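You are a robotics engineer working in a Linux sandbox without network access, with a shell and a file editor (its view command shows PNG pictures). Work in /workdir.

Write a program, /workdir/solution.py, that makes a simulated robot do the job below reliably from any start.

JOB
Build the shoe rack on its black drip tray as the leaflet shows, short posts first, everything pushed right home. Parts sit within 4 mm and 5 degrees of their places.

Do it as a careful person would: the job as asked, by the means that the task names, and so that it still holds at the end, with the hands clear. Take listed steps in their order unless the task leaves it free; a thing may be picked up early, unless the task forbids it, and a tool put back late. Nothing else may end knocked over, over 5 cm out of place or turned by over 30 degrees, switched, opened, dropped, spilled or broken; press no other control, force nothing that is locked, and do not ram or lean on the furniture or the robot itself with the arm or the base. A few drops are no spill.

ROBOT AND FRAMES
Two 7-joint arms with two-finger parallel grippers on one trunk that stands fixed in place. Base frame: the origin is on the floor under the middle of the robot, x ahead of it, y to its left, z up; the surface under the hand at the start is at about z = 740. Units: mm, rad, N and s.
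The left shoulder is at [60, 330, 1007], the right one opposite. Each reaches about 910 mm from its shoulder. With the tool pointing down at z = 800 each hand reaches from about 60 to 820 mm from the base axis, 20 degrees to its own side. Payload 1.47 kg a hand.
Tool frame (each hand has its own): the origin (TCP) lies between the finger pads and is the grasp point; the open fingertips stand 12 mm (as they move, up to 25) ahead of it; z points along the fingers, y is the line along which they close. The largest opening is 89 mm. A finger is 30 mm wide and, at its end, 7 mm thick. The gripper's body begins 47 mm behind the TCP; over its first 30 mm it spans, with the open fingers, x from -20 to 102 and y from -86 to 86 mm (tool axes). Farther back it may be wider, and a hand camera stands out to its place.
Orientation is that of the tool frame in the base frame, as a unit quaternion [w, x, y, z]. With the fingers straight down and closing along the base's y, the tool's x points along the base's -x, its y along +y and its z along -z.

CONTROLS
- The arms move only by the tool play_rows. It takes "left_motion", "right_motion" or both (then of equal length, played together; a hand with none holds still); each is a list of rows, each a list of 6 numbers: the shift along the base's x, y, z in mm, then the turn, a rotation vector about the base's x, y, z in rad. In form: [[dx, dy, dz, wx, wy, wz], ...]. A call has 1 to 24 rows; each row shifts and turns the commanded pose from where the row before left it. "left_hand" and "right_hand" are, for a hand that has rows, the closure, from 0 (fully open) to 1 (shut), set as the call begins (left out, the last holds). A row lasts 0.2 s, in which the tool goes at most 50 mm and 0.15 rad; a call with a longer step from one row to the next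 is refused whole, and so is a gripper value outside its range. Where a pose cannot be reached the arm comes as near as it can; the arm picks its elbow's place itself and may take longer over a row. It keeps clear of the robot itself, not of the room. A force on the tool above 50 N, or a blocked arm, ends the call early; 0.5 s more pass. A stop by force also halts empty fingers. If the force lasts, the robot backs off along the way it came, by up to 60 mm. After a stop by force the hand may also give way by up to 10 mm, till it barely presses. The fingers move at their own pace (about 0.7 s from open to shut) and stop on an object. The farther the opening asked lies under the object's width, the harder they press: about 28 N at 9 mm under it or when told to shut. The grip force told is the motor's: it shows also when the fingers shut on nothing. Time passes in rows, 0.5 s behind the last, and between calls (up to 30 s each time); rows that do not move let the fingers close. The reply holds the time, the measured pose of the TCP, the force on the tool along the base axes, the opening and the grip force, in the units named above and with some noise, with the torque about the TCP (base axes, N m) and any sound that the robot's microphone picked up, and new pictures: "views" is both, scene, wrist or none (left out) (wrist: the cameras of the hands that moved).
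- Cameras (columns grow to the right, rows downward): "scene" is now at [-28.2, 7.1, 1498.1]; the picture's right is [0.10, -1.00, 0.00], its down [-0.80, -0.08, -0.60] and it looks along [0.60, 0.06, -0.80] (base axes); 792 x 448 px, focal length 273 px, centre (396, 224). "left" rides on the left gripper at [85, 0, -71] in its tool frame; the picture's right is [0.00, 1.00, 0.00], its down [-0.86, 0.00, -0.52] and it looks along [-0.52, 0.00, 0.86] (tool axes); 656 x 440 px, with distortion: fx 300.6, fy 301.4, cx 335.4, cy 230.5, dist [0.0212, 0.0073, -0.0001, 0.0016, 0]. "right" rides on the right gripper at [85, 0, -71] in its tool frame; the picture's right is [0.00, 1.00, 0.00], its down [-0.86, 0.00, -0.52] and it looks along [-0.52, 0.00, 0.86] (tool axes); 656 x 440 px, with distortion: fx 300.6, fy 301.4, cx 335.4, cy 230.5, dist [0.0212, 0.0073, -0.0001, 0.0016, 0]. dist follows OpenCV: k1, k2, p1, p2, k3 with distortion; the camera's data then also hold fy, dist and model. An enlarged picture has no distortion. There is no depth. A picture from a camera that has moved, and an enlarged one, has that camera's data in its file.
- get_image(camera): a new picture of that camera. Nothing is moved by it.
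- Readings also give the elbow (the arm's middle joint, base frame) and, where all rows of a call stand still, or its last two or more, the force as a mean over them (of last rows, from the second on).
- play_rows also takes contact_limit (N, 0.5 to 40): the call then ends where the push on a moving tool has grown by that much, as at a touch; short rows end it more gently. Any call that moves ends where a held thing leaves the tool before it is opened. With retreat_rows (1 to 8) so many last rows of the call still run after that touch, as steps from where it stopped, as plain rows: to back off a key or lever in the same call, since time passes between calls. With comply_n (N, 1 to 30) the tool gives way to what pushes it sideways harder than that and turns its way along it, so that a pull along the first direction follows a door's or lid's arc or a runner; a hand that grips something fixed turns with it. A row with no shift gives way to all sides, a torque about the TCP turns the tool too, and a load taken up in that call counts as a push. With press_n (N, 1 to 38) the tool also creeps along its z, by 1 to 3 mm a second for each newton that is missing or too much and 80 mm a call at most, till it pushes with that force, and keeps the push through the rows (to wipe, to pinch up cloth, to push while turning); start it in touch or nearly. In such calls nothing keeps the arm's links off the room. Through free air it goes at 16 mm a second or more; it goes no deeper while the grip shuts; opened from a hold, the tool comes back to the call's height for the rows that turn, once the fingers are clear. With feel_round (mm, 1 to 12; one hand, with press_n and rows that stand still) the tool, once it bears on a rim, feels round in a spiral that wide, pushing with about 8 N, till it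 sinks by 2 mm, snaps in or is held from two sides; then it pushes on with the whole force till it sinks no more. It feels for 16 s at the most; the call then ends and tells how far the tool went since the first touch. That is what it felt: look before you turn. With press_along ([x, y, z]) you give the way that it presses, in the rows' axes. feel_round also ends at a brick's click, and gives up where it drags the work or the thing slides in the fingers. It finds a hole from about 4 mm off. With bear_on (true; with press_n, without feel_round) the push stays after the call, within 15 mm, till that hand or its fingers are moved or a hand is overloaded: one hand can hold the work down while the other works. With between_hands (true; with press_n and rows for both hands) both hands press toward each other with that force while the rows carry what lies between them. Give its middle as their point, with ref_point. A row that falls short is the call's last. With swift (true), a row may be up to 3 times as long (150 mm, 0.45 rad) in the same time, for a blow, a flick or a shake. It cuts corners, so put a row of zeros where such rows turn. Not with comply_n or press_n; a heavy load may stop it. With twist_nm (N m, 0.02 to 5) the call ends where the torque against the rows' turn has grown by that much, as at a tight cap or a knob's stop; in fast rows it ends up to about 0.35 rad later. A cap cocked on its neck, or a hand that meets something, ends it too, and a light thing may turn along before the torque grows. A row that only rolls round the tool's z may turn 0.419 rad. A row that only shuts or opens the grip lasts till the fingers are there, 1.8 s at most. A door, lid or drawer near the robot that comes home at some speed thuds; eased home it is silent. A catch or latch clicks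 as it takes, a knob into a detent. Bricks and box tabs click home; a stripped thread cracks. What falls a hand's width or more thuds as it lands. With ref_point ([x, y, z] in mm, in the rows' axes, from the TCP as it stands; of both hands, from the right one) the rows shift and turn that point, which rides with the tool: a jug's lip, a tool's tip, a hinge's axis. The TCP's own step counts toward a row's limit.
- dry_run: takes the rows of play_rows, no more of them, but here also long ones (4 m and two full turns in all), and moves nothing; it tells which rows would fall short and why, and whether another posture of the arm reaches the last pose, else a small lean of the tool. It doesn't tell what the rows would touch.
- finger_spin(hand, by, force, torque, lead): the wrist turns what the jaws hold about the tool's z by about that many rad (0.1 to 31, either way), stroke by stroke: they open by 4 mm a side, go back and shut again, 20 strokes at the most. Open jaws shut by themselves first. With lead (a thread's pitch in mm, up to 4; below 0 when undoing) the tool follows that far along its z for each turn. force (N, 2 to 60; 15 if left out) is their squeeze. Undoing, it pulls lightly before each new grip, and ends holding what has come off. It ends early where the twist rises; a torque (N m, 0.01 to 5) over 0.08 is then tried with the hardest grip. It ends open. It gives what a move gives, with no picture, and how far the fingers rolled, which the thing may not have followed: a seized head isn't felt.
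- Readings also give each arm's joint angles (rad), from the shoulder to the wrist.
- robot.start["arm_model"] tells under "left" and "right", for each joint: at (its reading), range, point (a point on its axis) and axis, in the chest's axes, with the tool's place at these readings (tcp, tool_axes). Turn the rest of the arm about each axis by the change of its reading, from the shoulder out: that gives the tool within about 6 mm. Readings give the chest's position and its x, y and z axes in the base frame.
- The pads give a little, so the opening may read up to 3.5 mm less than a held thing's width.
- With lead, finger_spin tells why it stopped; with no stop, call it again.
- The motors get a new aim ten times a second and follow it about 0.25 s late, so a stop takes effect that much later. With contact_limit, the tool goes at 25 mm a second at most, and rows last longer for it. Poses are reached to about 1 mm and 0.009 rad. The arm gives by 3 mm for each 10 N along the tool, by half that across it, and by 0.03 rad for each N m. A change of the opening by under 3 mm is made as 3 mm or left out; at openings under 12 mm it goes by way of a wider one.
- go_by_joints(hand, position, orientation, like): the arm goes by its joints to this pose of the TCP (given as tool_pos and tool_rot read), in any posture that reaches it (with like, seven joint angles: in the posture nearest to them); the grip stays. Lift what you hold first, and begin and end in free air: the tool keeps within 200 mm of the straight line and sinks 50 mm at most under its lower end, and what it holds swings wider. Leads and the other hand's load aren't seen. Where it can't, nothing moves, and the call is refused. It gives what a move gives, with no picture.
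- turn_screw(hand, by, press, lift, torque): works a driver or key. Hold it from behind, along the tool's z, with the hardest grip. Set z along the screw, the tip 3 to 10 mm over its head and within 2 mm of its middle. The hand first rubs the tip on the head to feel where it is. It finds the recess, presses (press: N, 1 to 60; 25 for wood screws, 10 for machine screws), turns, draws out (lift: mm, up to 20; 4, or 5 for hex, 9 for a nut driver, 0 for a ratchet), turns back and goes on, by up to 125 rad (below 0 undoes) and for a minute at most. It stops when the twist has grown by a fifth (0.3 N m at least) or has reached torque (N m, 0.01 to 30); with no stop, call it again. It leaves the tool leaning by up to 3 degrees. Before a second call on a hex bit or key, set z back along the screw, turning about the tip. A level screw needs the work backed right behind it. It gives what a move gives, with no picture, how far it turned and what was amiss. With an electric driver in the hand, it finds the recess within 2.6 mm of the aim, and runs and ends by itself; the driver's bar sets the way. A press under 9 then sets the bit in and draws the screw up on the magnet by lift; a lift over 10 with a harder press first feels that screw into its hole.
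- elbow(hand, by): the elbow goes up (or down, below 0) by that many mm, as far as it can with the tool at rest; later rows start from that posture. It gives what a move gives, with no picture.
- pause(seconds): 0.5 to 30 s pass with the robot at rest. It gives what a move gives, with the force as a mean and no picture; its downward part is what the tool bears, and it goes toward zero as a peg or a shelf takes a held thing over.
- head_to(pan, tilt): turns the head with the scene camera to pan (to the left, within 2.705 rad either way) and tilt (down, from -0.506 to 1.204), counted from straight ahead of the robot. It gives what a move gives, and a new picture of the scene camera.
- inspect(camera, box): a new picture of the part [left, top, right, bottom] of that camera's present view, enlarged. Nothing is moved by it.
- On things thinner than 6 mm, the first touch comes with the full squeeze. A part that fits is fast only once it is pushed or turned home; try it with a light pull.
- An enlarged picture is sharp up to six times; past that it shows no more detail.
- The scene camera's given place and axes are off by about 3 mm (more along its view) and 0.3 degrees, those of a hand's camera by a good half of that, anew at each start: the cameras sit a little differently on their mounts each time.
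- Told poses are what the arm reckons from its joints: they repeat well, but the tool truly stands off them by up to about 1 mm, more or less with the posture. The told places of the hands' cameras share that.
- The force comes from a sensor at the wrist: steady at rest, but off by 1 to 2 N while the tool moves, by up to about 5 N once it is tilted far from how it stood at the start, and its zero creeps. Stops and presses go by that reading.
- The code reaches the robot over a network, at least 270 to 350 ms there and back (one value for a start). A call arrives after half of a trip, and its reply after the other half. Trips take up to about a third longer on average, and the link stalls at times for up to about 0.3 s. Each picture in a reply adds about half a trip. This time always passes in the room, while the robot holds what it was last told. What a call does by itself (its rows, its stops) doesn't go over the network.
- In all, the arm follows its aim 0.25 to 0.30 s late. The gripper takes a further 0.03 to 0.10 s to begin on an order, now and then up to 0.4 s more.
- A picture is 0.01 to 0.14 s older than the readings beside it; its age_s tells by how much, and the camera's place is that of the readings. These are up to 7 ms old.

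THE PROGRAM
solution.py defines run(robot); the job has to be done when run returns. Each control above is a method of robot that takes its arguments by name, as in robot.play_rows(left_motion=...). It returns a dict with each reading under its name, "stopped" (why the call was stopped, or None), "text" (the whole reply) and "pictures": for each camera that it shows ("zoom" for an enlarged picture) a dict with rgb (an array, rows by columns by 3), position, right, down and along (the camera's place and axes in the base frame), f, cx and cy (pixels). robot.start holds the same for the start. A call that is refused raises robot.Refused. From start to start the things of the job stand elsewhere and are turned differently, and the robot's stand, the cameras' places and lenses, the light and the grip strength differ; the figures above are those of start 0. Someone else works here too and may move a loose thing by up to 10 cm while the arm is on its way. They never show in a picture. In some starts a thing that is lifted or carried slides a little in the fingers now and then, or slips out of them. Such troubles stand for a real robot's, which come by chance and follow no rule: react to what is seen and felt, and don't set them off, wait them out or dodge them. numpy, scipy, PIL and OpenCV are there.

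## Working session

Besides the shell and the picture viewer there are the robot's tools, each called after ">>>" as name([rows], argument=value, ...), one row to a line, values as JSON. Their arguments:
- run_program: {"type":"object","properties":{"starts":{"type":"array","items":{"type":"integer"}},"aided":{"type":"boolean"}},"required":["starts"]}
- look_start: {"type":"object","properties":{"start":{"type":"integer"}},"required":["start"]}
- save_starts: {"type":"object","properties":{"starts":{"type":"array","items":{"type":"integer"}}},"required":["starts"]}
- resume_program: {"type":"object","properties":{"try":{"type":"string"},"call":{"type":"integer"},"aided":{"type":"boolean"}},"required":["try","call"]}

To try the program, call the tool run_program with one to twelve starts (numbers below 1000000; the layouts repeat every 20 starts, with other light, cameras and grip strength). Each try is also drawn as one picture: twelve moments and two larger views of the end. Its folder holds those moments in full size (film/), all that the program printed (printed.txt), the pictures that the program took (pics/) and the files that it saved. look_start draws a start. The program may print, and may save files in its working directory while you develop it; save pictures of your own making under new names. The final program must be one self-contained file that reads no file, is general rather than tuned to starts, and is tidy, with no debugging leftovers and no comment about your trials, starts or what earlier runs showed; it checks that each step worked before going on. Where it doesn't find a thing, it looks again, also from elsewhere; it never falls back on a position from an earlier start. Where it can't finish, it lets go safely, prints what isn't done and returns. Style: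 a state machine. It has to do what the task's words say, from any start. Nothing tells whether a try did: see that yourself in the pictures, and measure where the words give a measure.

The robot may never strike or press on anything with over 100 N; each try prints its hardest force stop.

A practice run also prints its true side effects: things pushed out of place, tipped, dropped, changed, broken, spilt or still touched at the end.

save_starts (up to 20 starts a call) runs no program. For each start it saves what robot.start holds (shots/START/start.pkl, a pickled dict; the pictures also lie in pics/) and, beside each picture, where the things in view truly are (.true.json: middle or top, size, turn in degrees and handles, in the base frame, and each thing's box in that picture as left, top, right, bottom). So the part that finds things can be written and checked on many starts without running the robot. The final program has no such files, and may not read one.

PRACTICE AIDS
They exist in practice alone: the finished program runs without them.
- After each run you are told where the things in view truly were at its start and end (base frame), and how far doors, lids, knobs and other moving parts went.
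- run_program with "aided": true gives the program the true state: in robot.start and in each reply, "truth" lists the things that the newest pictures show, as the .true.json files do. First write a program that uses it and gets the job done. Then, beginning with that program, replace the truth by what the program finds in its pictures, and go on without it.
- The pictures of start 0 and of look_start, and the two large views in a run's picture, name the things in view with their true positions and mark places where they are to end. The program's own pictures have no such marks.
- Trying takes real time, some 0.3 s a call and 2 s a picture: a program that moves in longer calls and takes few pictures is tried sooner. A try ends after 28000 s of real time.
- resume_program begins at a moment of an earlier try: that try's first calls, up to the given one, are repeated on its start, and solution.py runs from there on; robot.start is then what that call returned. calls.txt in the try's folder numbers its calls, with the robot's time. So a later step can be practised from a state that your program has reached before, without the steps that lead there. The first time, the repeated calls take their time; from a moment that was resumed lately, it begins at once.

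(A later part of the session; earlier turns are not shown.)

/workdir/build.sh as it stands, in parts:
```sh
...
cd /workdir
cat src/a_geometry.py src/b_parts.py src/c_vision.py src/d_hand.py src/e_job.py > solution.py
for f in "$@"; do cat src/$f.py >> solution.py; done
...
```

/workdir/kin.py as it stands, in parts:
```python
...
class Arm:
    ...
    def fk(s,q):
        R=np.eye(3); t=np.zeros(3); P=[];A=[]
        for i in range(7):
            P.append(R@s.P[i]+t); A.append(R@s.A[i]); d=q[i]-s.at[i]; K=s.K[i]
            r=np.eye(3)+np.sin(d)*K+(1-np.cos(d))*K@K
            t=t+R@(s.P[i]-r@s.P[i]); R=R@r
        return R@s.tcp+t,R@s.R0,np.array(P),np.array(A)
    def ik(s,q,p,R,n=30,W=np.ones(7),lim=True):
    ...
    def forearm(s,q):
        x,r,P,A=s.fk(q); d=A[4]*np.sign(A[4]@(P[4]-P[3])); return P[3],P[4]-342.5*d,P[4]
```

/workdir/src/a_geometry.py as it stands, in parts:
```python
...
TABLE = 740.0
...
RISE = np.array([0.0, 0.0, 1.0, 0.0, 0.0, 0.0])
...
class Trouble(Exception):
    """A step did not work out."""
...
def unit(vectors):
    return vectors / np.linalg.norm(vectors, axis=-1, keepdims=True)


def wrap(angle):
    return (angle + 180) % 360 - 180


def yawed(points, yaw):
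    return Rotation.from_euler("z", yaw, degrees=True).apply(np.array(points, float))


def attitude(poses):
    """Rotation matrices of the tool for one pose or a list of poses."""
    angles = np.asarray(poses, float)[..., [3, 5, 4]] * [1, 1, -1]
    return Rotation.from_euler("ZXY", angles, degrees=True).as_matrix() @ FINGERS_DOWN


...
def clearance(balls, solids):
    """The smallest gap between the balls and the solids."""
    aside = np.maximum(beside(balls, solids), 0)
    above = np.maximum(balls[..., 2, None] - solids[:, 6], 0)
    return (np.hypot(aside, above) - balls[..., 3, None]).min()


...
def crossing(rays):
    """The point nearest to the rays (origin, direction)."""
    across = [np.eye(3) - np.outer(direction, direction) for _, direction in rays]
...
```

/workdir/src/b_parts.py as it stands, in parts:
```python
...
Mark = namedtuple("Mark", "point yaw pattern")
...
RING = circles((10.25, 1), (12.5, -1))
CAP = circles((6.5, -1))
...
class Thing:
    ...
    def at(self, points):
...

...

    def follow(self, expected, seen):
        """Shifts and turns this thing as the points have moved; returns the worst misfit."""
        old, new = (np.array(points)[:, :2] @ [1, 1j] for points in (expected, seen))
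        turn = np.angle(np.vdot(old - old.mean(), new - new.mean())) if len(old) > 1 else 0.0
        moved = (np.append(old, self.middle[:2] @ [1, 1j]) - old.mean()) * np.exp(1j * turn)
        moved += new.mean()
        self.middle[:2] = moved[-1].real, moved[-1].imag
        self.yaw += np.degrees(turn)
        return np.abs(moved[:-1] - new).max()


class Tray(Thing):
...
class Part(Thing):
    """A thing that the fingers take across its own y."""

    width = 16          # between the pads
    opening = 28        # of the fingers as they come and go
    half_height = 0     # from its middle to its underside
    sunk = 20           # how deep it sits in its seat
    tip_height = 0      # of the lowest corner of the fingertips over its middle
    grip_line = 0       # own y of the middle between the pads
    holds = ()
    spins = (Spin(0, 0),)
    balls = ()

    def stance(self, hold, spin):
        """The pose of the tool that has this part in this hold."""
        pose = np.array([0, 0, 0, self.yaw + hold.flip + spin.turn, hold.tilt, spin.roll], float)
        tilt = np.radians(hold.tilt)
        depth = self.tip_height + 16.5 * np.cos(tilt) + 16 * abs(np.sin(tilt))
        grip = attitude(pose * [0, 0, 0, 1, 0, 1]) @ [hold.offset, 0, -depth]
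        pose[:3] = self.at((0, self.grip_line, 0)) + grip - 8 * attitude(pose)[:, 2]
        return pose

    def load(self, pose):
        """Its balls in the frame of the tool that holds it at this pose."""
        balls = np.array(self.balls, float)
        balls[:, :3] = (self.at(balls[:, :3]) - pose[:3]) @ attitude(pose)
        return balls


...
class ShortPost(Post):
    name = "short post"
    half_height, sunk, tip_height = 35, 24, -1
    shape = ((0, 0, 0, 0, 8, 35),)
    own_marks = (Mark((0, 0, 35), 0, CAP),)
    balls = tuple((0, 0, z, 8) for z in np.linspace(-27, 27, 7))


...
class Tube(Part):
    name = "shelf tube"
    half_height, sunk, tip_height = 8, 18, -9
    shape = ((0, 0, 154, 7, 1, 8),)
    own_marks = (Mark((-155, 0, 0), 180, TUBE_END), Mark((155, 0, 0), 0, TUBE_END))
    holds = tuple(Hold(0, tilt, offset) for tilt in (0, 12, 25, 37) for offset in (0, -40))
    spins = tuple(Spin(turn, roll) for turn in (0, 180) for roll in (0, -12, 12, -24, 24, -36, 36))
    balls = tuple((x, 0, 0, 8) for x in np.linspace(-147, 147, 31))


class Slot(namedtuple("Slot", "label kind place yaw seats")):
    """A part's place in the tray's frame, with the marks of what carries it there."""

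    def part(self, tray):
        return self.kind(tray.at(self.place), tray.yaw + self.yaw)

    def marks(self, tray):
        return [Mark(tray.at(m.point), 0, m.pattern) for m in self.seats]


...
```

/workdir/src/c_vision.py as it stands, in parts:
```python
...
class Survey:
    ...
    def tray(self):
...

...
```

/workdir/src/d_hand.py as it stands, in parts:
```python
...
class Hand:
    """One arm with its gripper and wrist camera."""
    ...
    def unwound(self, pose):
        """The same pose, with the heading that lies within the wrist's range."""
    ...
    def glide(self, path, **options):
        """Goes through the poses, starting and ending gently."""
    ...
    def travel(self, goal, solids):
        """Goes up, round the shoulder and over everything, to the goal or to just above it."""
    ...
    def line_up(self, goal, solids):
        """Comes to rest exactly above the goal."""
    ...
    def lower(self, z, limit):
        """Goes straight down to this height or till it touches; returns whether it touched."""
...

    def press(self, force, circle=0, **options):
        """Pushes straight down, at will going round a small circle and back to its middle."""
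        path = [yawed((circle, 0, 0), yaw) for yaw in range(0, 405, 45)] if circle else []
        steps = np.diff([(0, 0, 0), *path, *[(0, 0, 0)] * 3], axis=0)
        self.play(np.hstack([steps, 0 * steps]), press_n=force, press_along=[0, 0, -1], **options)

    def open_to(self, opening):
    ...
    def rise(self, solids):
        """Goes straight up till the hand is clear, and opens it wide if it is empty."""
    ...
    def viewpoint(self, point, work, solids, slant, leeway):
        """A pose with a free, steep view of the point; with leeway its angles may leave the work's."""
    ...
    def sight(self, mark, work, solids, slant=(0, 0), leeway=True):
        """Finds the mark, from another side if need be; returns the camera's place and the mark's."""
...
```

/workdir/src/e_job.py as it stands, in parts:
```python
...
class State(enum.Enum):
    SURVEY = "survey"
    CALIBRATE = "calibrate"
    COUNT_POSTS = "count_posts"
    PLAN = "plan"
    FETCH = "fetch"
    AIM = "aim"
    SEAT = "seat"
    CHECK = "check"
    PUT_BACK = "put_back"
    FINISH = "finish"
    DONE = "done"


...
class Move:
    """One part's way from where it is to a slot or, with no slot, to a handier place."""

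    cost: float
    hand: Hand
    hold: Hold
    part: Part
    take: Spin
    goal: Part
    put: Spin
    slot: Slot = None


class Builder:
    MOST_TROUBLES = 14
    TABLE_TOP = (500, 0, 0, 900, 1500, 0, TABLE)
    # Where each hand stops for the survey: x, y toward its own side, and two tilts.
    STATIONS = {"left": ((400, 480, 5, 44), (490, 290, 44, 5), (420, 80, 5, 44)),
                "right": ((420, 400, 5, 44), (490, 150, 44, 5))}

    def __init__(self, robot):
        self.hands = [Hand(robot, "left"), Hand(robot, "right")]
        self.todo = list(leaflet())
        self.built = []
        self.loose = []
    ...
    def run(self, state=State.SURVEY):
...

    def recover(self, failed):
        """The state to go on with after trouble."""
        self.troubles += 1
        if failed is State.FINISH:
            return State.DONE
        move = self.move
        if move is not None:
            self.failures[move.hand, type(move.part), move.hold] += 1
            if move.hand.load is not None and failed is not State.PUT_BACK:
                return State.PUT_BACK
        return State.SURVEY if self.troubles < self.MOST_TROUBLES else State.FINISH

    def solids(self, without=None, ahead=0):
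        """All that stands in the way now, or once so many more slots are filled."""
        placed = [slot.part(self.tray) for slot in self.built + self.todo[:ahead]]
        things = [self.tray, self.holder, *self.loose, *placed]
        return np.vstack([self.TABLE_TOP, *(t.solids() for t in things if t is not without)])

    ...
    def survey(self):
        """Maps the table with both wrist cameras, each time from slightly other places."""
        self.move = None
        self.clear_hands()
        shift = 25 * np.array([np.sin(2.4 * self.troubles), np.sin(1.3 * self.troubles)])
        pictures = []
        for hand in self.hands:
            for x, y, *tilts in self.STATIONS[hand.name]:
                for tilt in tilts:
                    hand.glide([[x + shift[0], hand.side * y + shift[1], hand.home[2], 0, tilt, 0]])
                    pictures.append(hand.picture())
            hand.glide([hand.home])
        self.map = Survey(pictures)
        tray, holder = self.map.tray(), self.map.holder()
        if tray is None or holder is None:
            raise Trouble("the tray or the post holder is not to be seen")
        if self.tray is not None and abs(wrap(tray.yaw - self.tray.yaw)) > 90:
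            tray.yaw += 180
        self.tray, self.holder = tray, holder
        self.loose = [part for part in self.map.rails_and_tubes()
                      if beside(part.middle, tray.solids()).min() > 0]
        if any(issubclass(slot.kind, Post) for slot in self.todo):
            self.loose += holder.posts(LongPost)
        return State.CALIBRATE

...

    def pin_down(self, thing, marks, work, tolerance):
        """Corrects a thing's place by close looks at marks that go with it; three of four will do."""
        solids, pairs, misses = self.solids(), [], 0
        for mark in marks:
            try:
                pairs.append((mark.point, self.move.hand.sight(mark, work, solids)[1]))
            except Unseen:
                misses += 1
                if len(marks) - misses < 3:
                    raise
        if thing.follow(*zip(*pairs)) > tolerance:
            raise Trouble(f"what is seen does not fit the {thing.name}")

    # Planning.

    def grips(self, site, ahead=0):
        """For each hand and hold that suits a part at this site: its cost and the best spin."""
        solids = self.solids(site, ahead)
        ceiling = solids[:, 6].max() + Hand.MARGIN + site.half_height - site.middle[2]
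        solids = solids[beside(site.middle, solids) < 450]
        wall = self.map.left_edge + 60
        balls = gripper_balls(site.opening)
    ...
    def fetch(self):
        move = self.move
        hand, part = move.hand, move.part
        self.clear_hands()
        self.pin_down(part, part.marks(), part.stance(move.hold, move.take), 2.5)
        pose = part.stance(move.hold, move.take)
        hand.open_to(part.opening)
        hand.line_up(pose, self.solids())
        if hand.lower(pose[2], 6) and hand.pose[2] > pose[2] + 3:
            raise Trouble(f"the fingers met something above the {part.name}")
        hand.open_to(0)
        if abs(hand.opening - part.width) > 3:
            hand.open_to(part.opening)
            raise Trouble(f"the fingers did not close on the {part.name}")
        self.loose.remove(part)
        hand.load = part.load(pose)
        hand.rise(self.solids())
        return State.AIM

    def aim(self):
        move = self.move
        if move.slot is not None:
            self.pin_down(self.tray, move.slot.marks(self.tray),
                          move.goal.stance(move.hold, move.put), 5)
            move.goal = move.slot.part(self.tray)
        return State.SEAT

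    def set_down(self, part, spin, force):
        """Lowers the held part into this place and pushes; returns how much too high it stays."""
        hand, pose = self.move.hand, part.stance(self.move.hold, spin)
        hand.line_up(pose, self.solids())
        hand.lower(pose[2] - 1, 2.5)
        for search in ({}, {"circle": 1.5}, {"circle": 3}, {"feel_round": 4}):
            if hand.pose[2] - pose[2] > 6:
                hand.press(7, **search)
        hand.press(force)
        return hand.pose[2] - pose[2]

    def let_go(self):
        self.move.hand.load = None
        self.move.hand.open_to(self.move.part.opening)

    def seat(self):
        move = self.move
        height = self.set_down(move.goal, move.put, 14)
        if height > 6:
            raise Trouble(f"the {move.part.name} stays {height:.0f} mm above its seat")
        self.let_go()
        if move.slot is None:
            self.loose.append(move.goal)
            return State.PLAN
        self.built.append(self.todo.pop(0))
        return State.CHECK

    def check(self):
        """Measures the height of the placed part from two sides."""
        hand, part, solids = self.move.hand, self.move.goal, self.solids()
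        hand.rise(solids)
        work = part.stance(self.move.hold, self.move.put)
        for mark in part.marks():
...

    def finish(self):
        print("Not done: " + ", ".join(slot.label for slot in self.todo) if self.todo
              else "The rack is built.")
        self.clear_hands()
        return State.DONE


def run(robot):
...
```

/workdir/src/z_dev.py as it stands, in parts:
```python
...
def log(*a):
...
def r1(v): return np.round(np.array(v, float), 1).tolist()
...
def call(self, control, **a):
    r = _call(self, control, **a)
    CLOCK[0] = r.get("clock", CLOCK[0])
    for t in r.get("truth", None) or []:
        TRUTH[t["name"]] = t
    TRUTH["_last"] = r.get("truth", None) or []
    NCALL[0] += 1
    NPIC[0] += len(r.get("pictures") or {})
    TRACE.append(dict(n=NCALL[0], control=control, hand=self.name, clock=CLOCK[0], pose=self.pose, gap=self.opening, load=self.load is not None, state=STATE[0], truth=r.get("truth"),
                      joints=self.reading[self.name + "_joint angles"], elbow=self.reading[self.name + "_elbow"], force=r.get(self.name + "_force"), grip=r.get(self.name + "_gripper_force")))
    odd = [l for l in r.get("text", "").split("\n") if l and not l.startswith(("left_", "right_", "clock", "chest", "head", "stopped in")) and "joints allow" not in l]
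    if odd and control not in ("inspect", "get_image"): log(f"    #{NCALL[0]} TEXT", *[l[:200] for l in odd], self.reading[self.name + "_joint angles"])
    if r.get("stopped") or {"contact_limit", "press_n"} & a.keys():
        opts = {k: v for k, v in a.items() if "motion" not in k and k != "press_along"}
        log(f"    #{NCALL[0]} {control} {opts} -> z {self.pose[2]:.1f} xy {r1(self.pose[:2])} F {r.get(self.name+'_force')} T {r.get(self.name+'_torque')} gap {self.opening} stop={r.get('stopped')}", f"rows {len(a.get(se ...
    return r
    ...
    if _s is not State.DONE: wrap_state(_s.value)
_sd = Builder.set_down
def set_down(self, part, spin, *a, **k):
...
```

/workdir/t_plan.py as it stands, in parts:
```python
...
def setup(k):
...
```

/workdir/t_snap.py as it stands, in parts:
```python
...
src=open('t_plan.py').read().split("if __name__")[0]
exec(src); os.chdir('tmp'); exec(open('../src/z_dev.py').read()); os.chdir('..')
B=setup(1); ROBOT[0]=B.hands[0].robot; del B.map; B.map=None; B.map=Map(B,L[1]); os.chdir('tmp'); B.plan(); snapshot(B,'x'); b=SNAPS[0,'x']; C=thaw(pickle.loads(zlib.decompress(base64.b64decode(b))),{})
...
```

```bash
cd /workdir && cp -r src old/src_016 && python3 - <<'E'
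s=open('src/b_parts.py').read()
s=s.replace('''    sunk = 20           # how deep it sits in its seat
''','''    push = 14           # that sends it home
''')
s=s.replace("half_height, sunk, tip_height = 35, 24, -1","half_height, tip_height = 35, -1")
s=s.replace("half_height, sunk, tip_height = 8, 18, -9","half_height, push, tip_height = 8, 5, -9")
old=s[s.index('class Slot('):]
new='''class Slot(namedtuple("Slot", "label kind place yaw seats sways")):
    """A part's place in the tray's frame, and the marks of what carries it there.

    The joints have play, so seats that stand on the long posts may sway off their places.
    """

    def part(self, tray):
        return self.kind(tray.at(self.place), tray.yaw + self.yaw)

    def marks(self, tray):
        return [Mark(tray.at(m.point), 0, m.pattern) for m in self.seats]

    def entries(self, tray, seen):
        """The places at which to try the part, given where its seats are seen (None if not)."""
        part, places = self.part(tray), np.array([mark.point for mark in self.marks(tray)])
        drifts = np.array([seen[k ^ 1] - places[k ^ 1] if point is None else point - places[k]
                           for k, point in enumerate(seen)])
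        if self.kind is not Tube:
            part.follow(places, places + drifts)
            return [part]
        # A tube goes first into the rail that leans in more, and then pushes that rail out till
        # its other end drops in too.
        far = 0.5 + self.place[0] / 196
        drifts = (1 - far) * drifts[::2] + far * drifts[1::2]
        right, left = yawed(drifts, -tray.yaw)[:, 1]
        ends = part.at([(-160, 0, 0), (160, 0, 0)])
        part.follow(ends, ends + drifts)
        slack, first = 1 + (left - right) / 2, 1 if left + right < 0 else -1
        shifts = dict.fromkeys(side * min(slack - margin, 0)
                               for margin in (1.2, 3.5, 6) for side in (first, -first))
        return [Tube(part.at((shift, 0, 0)), part.yaw) for shift in shifts]


def leaflet():
    """The slots in the order of the leaflet's steps; within a step the far ones come first."""
    for tier, post, foot, rim in (("lower", ShortPost, 4, 28), ("upper", LongPost, 78, 98)):
        top, sways = foot + 2 * post.half_height, post is LongPost
        for x, y in Tray.corners:
            label = f"{'far' if x > 0 else 'near'} {'left' if y > 0 else 'right'} {post.name}"
            socket = Mark((x, y, rim), 0, RING)
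            yield Slot(label, post, (x, y, foot + post.half_height), 0, [socket], False)
        for side, y, yaw in (("right", -160, 0), ("left", 160, 180)):
            caps = [Mark((x, y, top), 0, CAP) for x in (-98, 98)]
            yield Slot(f"{tier} {side} rail", Rail, (0, y, top + 2), yaw, caps, sways)
        sleeves = [Mark((x, y, top + 24), 0, RING) for y in (-160, 160) for x in (-98, 98)]
        for row, x in (("far", 60), ("middle", 0), ("near", -60)):
            yield Slot(f"{tier} {row} tube", Tube, (x, 0, top + 6), 90, sleeves, sways)

'''
s=s.replace(old,new)
open('src/b_parts.py','w').write(s)

s=open('src/d_hand.py').read()
s=s.replace('''        path = [yawed((circle, 0, 0), yaw) for yaw in range(0, 405, 45)] if circle else []
        steps = np.diff([(0, 0, 0), *path, *[(0, 0, 0)] * 3], axis=0)
''','''        path = [yawed((circle, 0, 0), yaw) for yaw in range(0, 405, 45)] if circle is not None else []
        steps = np.diff([(0, 0, 0), *path, *[(0, 0, 0)] * 3], axis=0)
''').replace("def press(self, force, circle=0, **options):","def press(self, force, circle=None, **options):")
open('src/d_hand.py','w').write(s)

s=open('src/e_job.py').read()
s=s.replace('''    CHECK = "check"
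    PUT_BACK = "put_back"
''','''    CHECK = "check"
    PUT_BACK = "put_back"
    SET_ASIDE = "set_aside"
''')
s=s.replace('''    slot: Slot = None
''','''    slot: Slot = None
    entries: list = None
''')
old=s[s.index("    def recover("):s.index("    def solids(")]
new='''    def recover(self, failed):
        """The state to go on with after trouble."""
        self.troubles += 1
        move = self.move
        if move is not None:
            self.failures[move.hand, type(move.part), move.hold] += 1
            if move.hand.load is not None:
                return State.SET_ASIDE if failed is State.PUT_BACK else State.PUT_BACK
        return State.DONE if failed is State.FINISH else self.fresh_start()

    def fresh_start(self):
        return State.SURVEY if self.troubles < self.MOST_TROUBLES else State.FINISH

'''
s=s.replace(old,new)
s=s.replace('''        if self.tray is not None and abs(wrap(tray.yaw - self.tray.yaw)) > 90:
            tray.yaw += 180
        self.tray, self.holder = tray, holder
''','''        if self.tray is not None and abs(wrap(tray.yaw - self.tray.yaw)) > 90:
            tray.yaw += 180
        if self.tray is None or tray.distance(self.tray) > 9:
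            self.tray = tray
        self.holder = holder
''')
old=s[s.index("    def pin_down("):s.index("    # Planning.")]
new='''    def look(self, marks, work):
        """Where close looks show the marks; of four, one may stay unseen."""
        solids, seen = self.solids(), []
        for mark in marks:
            try:
                seen.append(self.move.hand.sight(mark, work, solids)[1])
            except Unseen:
                if len(marks) < 4 or any(point is None for point in seen):
                    raise
                seen.append(None)
        return seen

    @staticmethod
    def pin_down(thing, marks, seen, tolerance):
        """Corrects a thing's place by where the marks that go with it are seen."""
        pairs = [(mark.point, point) for mark, point in zip(marks, seen) if point is not None]
        if thing.follow(*zip(*pairs)) > tolerance:
            raise Trouble(f"what is seen does not fit the {thing.name}")

'''
s=s.replace(old,new)
s=s.replace('''        self.pin_down(part, part.marks(), part.stance(move.hold, move.take), 2.5)
''','''        seen = self.look(part.marks(), part.stance(move.hold, move.take))
        self.pin_down(part, part.marks(), seen, 2.5)
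''')
old=s[s.index("    def aim("):s.index("    def finish(")]
new='''    def aim(self):
        """Measures the seats with the part in hand."""
        move, slot = self.move, self.move.slot
        move.entries = [move.goal]
        if slot is not None:
            marks = slot.marks(self.tray)
            seen = self.look(marks, move.goal.stance(move.hold, move.put))
            if not slot.sways:
                self.pin_down(self.tray, marks, seen, 4)
            move.goal, move.entries = slot.part(self.tray), slot.entries(self.tray, seen)
        return State.SEAT

    def set_down(self, places, spin):
        """Works the held part into its seat, trying it at these places; returns whether it is in."""
        hand = self.move.hand
        first, *others = [place.stance(self.move.hold, spin) for place in places]
        hand.line_up(first, self.solids())
        hand.lower(first[2] - 1, 2.5)
        searches = ({"circle": 0}, {"circle": 1.5}, {"circle": 3}, {"feel_round": 4})
        for attempt in others or searches:
            if hand.pose[2] < first[2] + self.PROUD:
                break
            if others:
                hand.step_over(attempt, 5)
            else:
                hand.press(8, **attempt)
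        return hand.pose[2] < first[2] + self.PROUD

    def let_go(self):
        self.move.hand.load = None
        self.move.hand.open_to(self.move.part.opening)

    def seat(self):
        """Puts the part in, draws it and whatever carries it square, and pushes it home."""
        move, hand = self.move, self.move.hand
        if not self.set_down(move.entries, move.put):
            raise Trouble(f"the {move.part.name} does not go into its seat")
        pose = move.goal.stance(move.hold, move.put)
        if len(move.goal.marks()) > 1 and np.abs(wrap(hand.pose - pose) * [1, 1, 0, 2, 0, 0]).max() > 1.3:
            hand.step_over(pose, 3)
        hand.press(move.part.push)
        self.let_go()
        if move.slot is None:
            self.loose.append(move.goal)
            return State.PLAN
        self.built.append(self.todo.pop(0))
        return State.CHECK

    def check(self):
        """Measures the height of the placed part from two sides."""
        hand, part, solids = self.move.hand, self.move.goal, self.solids()
        hand.rise(solids)
        work = part.stance(self.move.hold, self.move.put)
        for mark in part.marks():
            try:
                sights = [hand.sight(mark, work, solids, yawed((slant, 0, 0), mark.yaw)[:2])
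                          for slant in (-0.18, 0.18)]
            except Unseen as e:
                print("   check", e)
                continue
            point = crossing([(eye, unit(seen - eye)) for eye, seen in sights])
            print("   check", np.round(yawed(point - mark.point, -self.tray.yaw), 1))
        print(f"{self.move.slot.label}: in place")
        return State.PLAN

    def put_back(self):
        self.set_down([self.move.part], self.move.take)
        self.let_go()
        self.loose.append(self.move.part)
        return self.fresh_start()

    def set_aside(self):
        """Lowers a part that cannot be put back onto whatever is under it."""
        try:
            self.move.hand.lower(TABLE, 3)
        finally:
            self.let_go()
        return self.fresh_start()

'''
s=s.replace(old,new)
s=s.replace('''    MOST_TROUBLES = 14
''','''    MOST_TROUBLES = 14
    PROUD = 5.5         # a held part that stays this much too high has not gone in
''')
open('src/e_job.py','w').write(s)

s=open('src/d_hand.py').read()
s=s.replace('''    def press(self''','''    def step_over(self, goal, lift):
        """Eases the held part off what it rests on, shifts it above the goal and lowers it there."""
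        start, above = self.pose + lift * RISE, self.unwound(goal)
        above[2] = start[2]
        self.glide([start])
        self.glide([above])
        self.lower(goal[2] - 1, 2.5)

    def press(self''')
open('src/d_hand.py','w').write(s)
s=open('src/b_parts.py').read()
s=s.replace('''    def follow(self, expected, seen):''','''    def distance(self, other):
        """How far its marks lie from those of the other at the most."""
        return max(np.linalg.norm(a.point - b.point) for a, b in zip(self.marks(), other.marks()))

    def follow(self, expected, seen):''')
open('src/b_parts.py','w').write(s)

s=open('src/z_dev.py').read()
old=s[s.index("def set_down("):s.index("Builder.set_down")]
new='''def set_down(self, places, spin):
    pose = places[0].stance(self.move.hold, spin)
    log("  set_down at", r1(pose), "shifts", [r1(yawed(p.middle - self.move.goal.middle, -self.tray.yaw)[:2]) for p in places[:4]], "yaw", round(wrap(places[0].yaw - self.move.goal.yaw), 1))
    ok = _sd(self, places, spin)
    log("  height", round(self.move.hand.pose[2] - pose[2], 1), "pose off", r1(wrap(self.move.hand.pose - pose)))
    return ok
'''
s=s.replace(old,new)
s=s.replace('''"clock", "chest", "head", "stopped in"))''','''"clock", "chest", "head", "stopped in", "hardest press", "stops so far"))''')
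open('src/z_dev.py','w').write(s)
E
cat > ksim.py <<'E'
# kinematic stand-in for the robot: joint limits, wall and forearm clearance over whole builds
import sys,time
exec(open('t_plan.py').read().split("if __name__")[0])
from kin import Arm
class Fake:
    Refused=type('Refused',(Exception,),{})
    def __init__(s,start):
        s.start=start; s.arm={n:Arm(start,n) for n in('left','right')}; s.q={n:np.array(start[n+'_joint angles']) for n in s.arm}; s.gap={n:89 for n in s.arm}
        s.stat=dict(wall=1e9,lim=1e9,j6=9,short=[],fore=1e9,rows=0,up=0); s.B=None
    def read(s,n,stopped=None):
        x,R,P,_=s.arm[n].fk(s.q[n]); a,b,c,w=Rotation.from_matrix(R).as_quat()
        return {n+'_tool_pos':x.tolist(),n+'_tool_rot':[w,a,b,c],n+'_finger_gap':s.gap[n],n+'_joint angles':s.q[n].tolist(),n+'_elbow':P[3].tolist(),'stopped':stopped}
    def play_rows(s,**k):
        n='left' if 'left_motion' in k else 'right'; a=s.arm[n]; x,R,_,_=a.fk(s.q[n]); S=s.B.solids()[1:]
        if n+'_hand' in k:
            s.gap[n]=89*(1-k[n+'_hand']) or s.B.move.part.width
        for r in k[n+'_motion']:
            x=x+r[:3]; R=Rotation.from_rotvec(r[3:]).as_matrix()@R; s.stat['rows']+=1
            if not np.any(r): continue
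            s.q[n],e=a.ik(s.q[n],x,R); q=s.q[n]; F=a.forearm(q); st=s.stat
            lim=np.minimum(q-a.rng[:,0],a.rng[:,1]-q); lim[3]=9
            if lim.min()<st['lim']: st['lim']=lim.min(); st['limat']=(n[0],int(lim.argmin())+1,len(s.B.built))
            w=s.B.map.left_edge+100-max(p[1] for p in F)
            if w<st['wall']: st['wall']=w; st['wallat']=int(np.argmax([p[1] for p in F]))
            st['j6']=min(st['j6'],q[5])
            st['fore']=min(st['fore'],clearance(np.c_[np.linspace(F[1],F[2],8),np.full(8,50)],S))
        e=np.linalg.norm(a.fk(s.q[n])[0]-x); ang=Rotation.from_matrix(a.fk(s.q[n])[1]@R.T).magnitude()
        if e>3 or ang>0.02: s.stat['short'].append((n[0],len(s.B.built),round(e),round(ang,2),np.round(s.q[n],1).tolist()))
        return s.read(n)
    def go_by_joints(s,hand,position,orientation,like):
        w,a,b,c=orientation; old=s.q[hand]; s.q[hand],e=s.arm[hand].ik(like,np.array(position),Rotation.from_quat([a,b,c,w]).as_matrix(),200)
        s.stat['up']=max(s.stat['up'],np.abs(old-s.q[hand]).max() if s.B.built else 0); s.homeq=s.q[hand]; return s.read(hand)
def fake_sight(self,mark,work,solids,slant=(0,0),leeway=True):
    self.travel(self.viewpoint(mark.point,work,solids,slant,leeway),solids)
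    return self.pose[:3]+attitude(self.pose)@self.mount,mark.point
Hand.sight=fake_sight
_print=print
MSG=[]
def print(*a,**k):
    if 'in place' not in str(a[0]) and 'check' not in str(a[0]) and 'built' not in str(a[0]): MSG.append(str(a[0]))
def sim(k):
    B=setup(k); r=Fake(B.hands[0].robot.start); r.B=B; MSG.clear()
    for h in B.hands: h.robot=r; h.reading.update(r.read(h.name))
    B.MOST_TROUBLES=4; B.survey=lambda: State.PLAN
    B.run(State.CALIBRATE if False else State.PLAN); st=r.stat
    _print(k,'wall %.0f(%d) lim %.2f%s j6 %.2f fore %.0f reset %.1f rows %d'%(st['wall'],st['wallat'],st['lim'],st['limat'],st['j6'],st['fore'],st['up'],st['rows']),st['short'][:2],*MSG[:3],flush=True)
    return r
if __name__=='__main__':
    if sys.argv[1]!='-': Hand.REST=eval(sys.argv[1])
    for k in map(int,sys.argv[2:]): r=sim(k)
    _print('home',r.homeq.round(2),r.arm['left'].forearm(r.q['left'])[0].round())
E
time (python3 ksim.py - 10 12 > tmp/p1.txt 2>&1 & python3 ksim.py "[-2.3,0.6,2.3,2.0,-0.3,1.6,-0.3]" 10 12 > tmp/p2.txt 2>&1; wait); cat tmp/p1.txt tmp/p2.txt
```

```text
10 wall 276(2) lim 0.00('r', 7, 0) j6 1.19 fore 178 reset 0.0 rows 125 [('r', 0, 7, 1.0, [-3.1, -1.7, 0.3, 1.9, 1.6, 3.0, 3.1]), ('r', 0, 31, 0.62, [-3.1, -1.7, 0.2, 1.9, 1.5, 3.0, 3.1])] fetch: the right arm fell short of its goal fetch: the right arm fell short of its goal fetch: the right arm fell short of its goal
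12 wall 27(1) lim 0.34('r', 2, 8) j6 0.70 fore 66 reset 0.2 rows 2337 []
home [-1.98  1.13  2.35  2.02 -0.84  1.81  0.38] [  -4.  573. 1166.]
10 wall 276(2) lim 0.00('r', 7, 0) j6 1.19 fore 178 reset 0.0 rows 125 [('r', 0, 7, 1.0, [-3.1, -1.7, 0.3, 1.9, 1.6, 3.0, 3.1]), ('r', 0, 31, 0.62, [-3.1, -1.7, 0.2, 1.9, 1.5, 3.0, 3.1])] fetch: the right arm fell short of its goal fetch: the right arm fell short of its goal fetch: the right arm fell short of its goal
12 wall 79(1) lim 0.04('l', 3, 13) j6 -0.37 fore 34 reset 3.0 rows 2337 []
home [-2.54  0.72  2.44  2.08 -0.44  1.47  0.01] [ -54.  450. 1254.]
real	0m42.057s
user	1m22.546s
sys	0m0.247s
```

```bash
cd /workdir; ls; wc -l src/*
```

```text
__pycache__
ana.py
build.sh
ds.py
dv.py
fin.py
jumps.py
kin.py
ksim.py
mont.py
old
pics
resume.py
rf.py
runs
shots
sl.sh
solution.py
src
start0
sv.py
t_plan.py
t_plan2.py
t_snap.py
t_survey.py
tmp
     99 src/a_geometry.py
    207 src/b_parts.py
    136 src/c_vision.py
    303 src/d_hand.py
    346 src/e_job.py
      1 src/start0.py
     17 src/x_reach.py
  45711 src/z_dev.py
  46820 total
```

```bash
cd /workdir; cat src/a_geometry.py src/b_parts.py
```

```text
"""Builds the two-tier shoe rack on its drip tray, in the leaflet's order.

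The wrist cameras map the table and are calibrated on the tray's sockets. A state machine then
takes one part after another: plan, fetch, aim, seat, check. Units: mm, degrees, N.

A pose is the six numbers x, y, z, heading, tilt, roll. With no angles the fingers point down and
the camera is on the far side; tilt swings the fingers toward the heading, and roll turns the tool
about the heading. A solid is an upright prism over a rounded box: x, y, yaw, half length, half
width, corner radius, top.
"""
import enum
import functools
import itertools
from collections import Counter, namedtuple
from dataclasses import dataclass

import cv2
import numpy as np
from scipy.optimize import least_squares, linear_sum_assignment
from scipy.spatial.transform import Rotation

TABLE = 740.0
UP = np.array([0.0, 0.0, 1.0])
RISE = np.array([0.0, 0.0, 1.0, 0.0, 0.0, 0.0])
FINGERS_DOWN = np.diag([1.0, -1.0, -1.0])
FULL_OPENING = 89.0


class Trouble(Exception):
    """A step did not work out."""


class Unseen(Trouble):
    """A mark could not be seen where it was expected."""


# ---------------------------------------------------------------------------------- geometry

def unit(vectors):
    return vectors / np.linalg.norm(vectors, axis=-1, keepdims=True)


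def wrap(angle):
    return (angle + 180) % 360 - 180


def yawed(points, yaw):
    return Rotation.from_euler("z", yaw, degrees=True).apply(np.array(points, float))


def attitude(poses):
    """Rotation matrices of the tool for one pose or a list of poses."""
    angles = np.asarray(poses, float)[..., [3, 5, 4]] * [1, 1, -1]
    return Rotation.from_euler("ZXY", angles, degrees=True).as_matrix() @ FINGERS_DOWN


def carried(balls, poses):
    """Where balls (x, y, z, radius in the tool frame) are at each of the poses."""
    centres = poses[:, None, :3] + balls[:, :3] @ attitude(poses).transpose(0, 2, 1)
    return np.dstack([centres, np.broadcast_to(balls[:, 3], centres.shape[:2])])


def box_balls(low, high, spacing):
    """Small balls that cover the faces of a box."""
    lines = [np.linspace(a, b, int(np.ceil((b - a) / spacing)) + 1) for a, b in zip(low, high)]
    return [(*point, spacing / 8) for point in itertools.product(*lines)
            if any(value in ends for value, ends in zip(point, zip(low, high)))]


def beside(points, solids):
    """Horizontal distance of each point from each solid, below zero inside."""
    dx, dy = points[..., 0, None] - solids[:, 0], points[..., 1, None] - solids[:, 1]
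    cos, sin = np.cos(np.radians(solids[:, 2])), np.sin(np.radians(solids[:, 2]))
    along = np.maximum(np.abs(dx * cos + dy * sin) - solids[:, 3], 0)
    across = np.maximum(np.abs(dy * cos - dx * sin) - solids[:, 4], 0)
    return np.hypot(along, across) - solids[:, 5]


def clearance(balls, solids):
    """The smallest gap between the balls and the solids."""
    aside = np.maximum(beside(balls, solids), 0)
    above = np.maximum(balls[..., 2, None] - solids[:, 6], 0)
    return (np.hypot(aside, above) - balls[..., 3, None]).min()


def lift_needed(balls, solids, margin):
    """How far the balls must rise to pass over the solids with this margin."""
    reach = balls[..., 3, None] + margin
    aside = np.maximum(beside(balls, solids), 0)
    lift = solids[:, 6] + np.sqrt(np.maximum(reach**2 - aside**2, 0)) - balls[..., 2, None]
    return lift.max(where=aside < reach, initial=-np.inf)


def crossing(rays):
    """The point nearest to the rays (origin, direction)."""
    across = [np.eye(3) - np.outer(direction, direction) for _, direction in rays]
    return np.linalg.solve(sum(across), sum(m @ origin for m, (origin, _) in zip(across, rays)))


# ---------------------------------------------------------------------------------- parts

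# Edges that a camera can pin down: points, the directions in which it gets brighter there, and
# the colour channel that shows them best.
Pattern = namedtuple("Pattern", "points brighter channel")
Mark = namedtuple("Mark", "point yaw pattern")
# How a part lies in the fingers, and a way to turn the hand round the part that leaves it so.
Hold = namedtuple("Hold", "flip tilt offset")
Spin = namedtuple("Spin", "turn roll")


def circles(*edges):
    """Flat concentric edges, each a radius and +1 if it is brighter outside, else -1."""
    outward = np.array([yawed([1, 0, 0], yaw) for yaw in np.arange(0, 360, 7.5)])
    return Pattern(np.vstack([radius * outward for radius, _ in edges]),
                   np.vstack([sign * outward for _, sign in edges]), 2)


def tube_end():
    """The step from steel to black cap, and the flanks of the shine along the tube."""
    arc = [(-3.5, 8 * np.sin(a), 8 * np.cos(a)) for a in np.linspace(-0.7, 0.7, 32)]
    flanks = [(x, y, 0) for x in np.linspace(-20, -6, 8) for y in (-6.5, -4, 4, 6.5)]
    brighter = [(-1, 0, 0)] * len(arc) + [(0, -np.sign(y), 0) for _, y, _ in flanks]
    return Pattern(np.array(arc + flanks), np.array(brighter, float), 0)


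RING = circles((10.25, 1), (12.5, -1))
CAP = circles((6.5, -1))
TUBE_END = tube_end()


class Thing:
    """Something that stands level at a place. Its shape and marks are in its own frame."""

    name = ""
    shape = ()          # x, y, half length, half width, corner radius, top
    own_marks = ()

    def __init__(self, middle, yaw=0.0):
        self.middle = np.array(middle, float)
        self.yaw = float(yaw)

    def at(self, points):
        return self.middle + yawed(points, self.yaw)

    def solids(self):
        return np.array([(*self.at((x, y, 0))[:2], self.yaw, *size, self.middle[2] + top)
                         for x, y, *size, top in self.shape])

    def marks(self):
        return [Mark(self.at(m.point), self.yaw + m.yaw, m.pattern) for m in self.own_marks]

    def distance(self, other):
        """How far its marks lie from those of the other at the most."""
        return max(np.linalg.norm(a.point - b.point) for a, b in zip(self.marks(), other.marks()))

    def follow(self, expected, seen):
        """Shifts and turns this thing as the points have moved; returns the worst misfit."""
        old, new = (np.array(points)[:, :2] @ [1, 1j] for points in (expected, seen))
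        turn = np.angle(np.vdot(old - old.mean(), new - new.mean())) if len(old) > 1 else 0.0
        moved = (np.append(old, self.middle[:2] @ [1, 1j]) - old.mean()) * np.exp(1j * turn)
        moved += new.mean()
        self.middle[:2] = moved[-1].real, moved[-1].imag
        self.yaw += np.degrees(turn)
        return np.abs(moved[:-1] - new).max()


class Tray(Thing):
    name = "tray"
    corners = ((98, -160), (98, 160), (-98, -160), (-98, 160))
    shape = ((0, 0, 105, 167, 15, 14), *((x, y, 0, 0, 12.5, 28) for x, y in corners))
    own_marks = tuple(Mark((x, y, 28), 0, RING) for x, y in corners)


class Holder(Thing):
    """The wooden bar in which the posts stand."""

    name = "post holder"
    shape = ((0, 0, 184, 21, 1, 28),)

    def posts(self, kind):
        """A post of this kind in each hole."""
        return [kind(self.at((44.5 * (hole - 3.5), 0, kind.half_height))) for hole in range(8)]


class Part(Thing):
    """A thing that the fingers take across its own y."""

    width = 16          # between the pads
    opening = 28        # of the fingers as they come and go
    half_height = 0     # from its middle to its underside
    push = 14           # that sends it home
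    tip_height = 0      # of the lowest corner of the fingertips over its middle
    grip_line = 0       # own y of the middle between the pads
    holds = ()
    spins = (Spin(0, 0),)
    balls = ()

    def stance(self, hold, spin):
        """The pose of the tool that has this part in this hold."""
        pose = np.array([0, 0, 0, self.yaw + hold.flip + spin.turn, hold.tilt, spin.roll], float)
        tilt = np.radians(hold.tilt)
        depth = self.tip_height + 16.5 * np.cos(tilt) + 16 * abs(np.sin(tilt))
        grip = attitude(pose * [0, 0, 0, 1, 0, 1]) @ [hold.offset, 0, -depth]
        pose[:3] = self.at((0, self.grip_line, 0)) + grip - 8 * attitude(pose)[:, 2]
        return pose

    def load(self, pose):
        """Its balls in the frame of the tool that holds it at this pose."""
        balls = np.array(self.balls, float)
        balls[:, :3] = (self.at(balls[:, :3]) - pose[:3]) @ attitude(pose)
        return balls


class Post(Part):
    holds = tuple(Hold(0, tilt, 0) for tilt in (0, 12, 22, 32, 42))
    spins = tuple(Spin(turn, 0) for turn in range(0, 360, 15))


class ShortPost(Post):
    name = "short post"
    half_height, tip_height = 35, -1
    shape = ((0, 0, 0, 0, 8, 35),)
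    own_marks = (Mark((0, 0, 35), 0, CAP),)
    balls = tuple((0, 0, z, 8) for z in np.linspace(-27, 27, 7))


class LongPost(Post):
    name = "long post"
    half_height, tip_height = 75, 28
    shape = ((0, 0, 0, 0, 8, 75),)
    own_marks = (Mark((0, 0, 75), 0, CAP),)
    balls = tuple((0, 0, z, 8) for z in np.linspace(-67, 67, 15))


class Rail(Part):
    """Its cradles face its own y. The fingers take it across the web and one cradle."""

    name = "side rail"
    width, opening, half_height, tip_height, grip_line = 26, 33, 22, -12, 9
    shape = ((0, 0, 88, 3, 1, 14), *((x, 0, 0, 0, 12.5, 22) for x in (-98, 98)),
             *((x, 12, 10.5, 9, 1, 14) for x in (-60, 0, 60)))
    own_marks = tuple(Mark((x, 0, 22), 0, RING) for x in (-98, 98))
    holds = tuple(Hold(flip, tilt, offset) for flip in (0, 180) for tilt in (-12, 0, 12, 25, 37)
                  for offset in (0, -60, 60) if tilt < 30 or offset >= 0)
    balls = (*((x, 0, z, 13) for x in (-98, 98) for z in (-10, 10)),
             *((x, 6, 0, 17) for x in range(-75, 76, 15)))


class Tube(Part):
    name = "shelf tube"
    half_height, push, tip_height = 8, 5, -9
    shape = ((0, 0, 154, 7, 1, 8),)
    own_marks = (Mark((-155, 0, 0), 180, TUBE_END), Mark((155, 0, 0), 0, TUBE_END))
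    holds = tuple(Hold(0, tilt, offset) for tilt in (0, 12, 25, 37) for offset in (0, -40))
    spins = tuple(Spin(turn, roll) for turn in (0, 180) for roll in (0, -12, 12, -24, 24, -36, 36))
    balls = tuple((x, 0, 0, 8) for x in np.linspace(-147, 147, 31))


class Slot(namedtuple("Slot", "label kind place yaw seats sways")):
    """A part's place in the tray's frame, and the marks of what carries it there.

    The joints have play, so seats that stand on the long posts may sway off their places.
    """

    def part(self, tray):
        return self.kind(tray.at(self.place), tray.yaw + self.yaw)

    def marks(self, tray):
        return [Mark(tray.at(m.point), 0, m.pattern) for m in self.seats]

    def entries(self, tray, seen):
        """The places at which to try the part, given where its seats are seen (None if not)."""
        part, places = self.part(tray), np.array([mark.point for mark in self.marks(tray)])
        drifts = np.array([seen[k ^ 1] - places[k ^ 1] if point is None else point - places[k]
                           for k, point in enumerate(seen)])
        if self.kind is not Tube:
            part.follow(places, places + drifts)
            return [part]
        # A tube goes first into the rail that leans in more, and then pushes that rail out till
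        # its other end drops in too.
        far = 0.5 + self.place[0] / 196
        drifts = (1 - far) * drifts[::2] + far * drifts[1::2]
        right, left = yawed(drifts, -tray.yaw)[:, 1]
        ends = part.at([(-160, 0, 0), (160, 0, 0)])
        part.follow(ends, ends + drifts)
        slack, first = 1 + (left - right) / 2, 1 if left + right < 0 else -1
        shifts = dict.fromkeys(side * min(slack - margin, 0)
                               for margin in (1.2, 3.5, 6) for side in (first, -first))
        return [Tube(part.at((shift, 0, 0)), part.yaw) for shift in shifts]


def leaflet():
    """The slots in the order of the leaflet's steps; within a step the far ones come first."""
    for tier, post, foot, rim in (("lower", ShortPost, 4, 28), ("upper", LongPost, 78, 98)):
        top, sways = foot + 2 * post.half_height, post is LongPost
        for x, y in Tray.corners:
            label = f"{'far' if x > 0 else 'near'} {'left' if y > 0 else 'right'} {post.name}"
            socket = Mark((x, y, rim), 0, RING)
            yield Slot(label, post, (x, y, foot + post.half_height), 0, [socket], False)
        for side, y, yaw in (("right", -160, 0), ("left", 160, 180)):
            caps = [Mark((x, y, top), 0, CAP) for x in (-98, 98)]
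            yield Slot(f"{tier} {side} rail", Rail, (0, y, top + 2), yaw, caps, sways)
        sleeves = [Mark((x, y, top + 24), 0, RING) for y in (-160, 160) for x in (-98, 98)]
        for row, x in (("far", 60), ("middle", 0), ("near", -60)):
            yield Slot(f"{tier} {row} tube", Tube, (x, 0, top + 6), 90, sleeves, sways)
```

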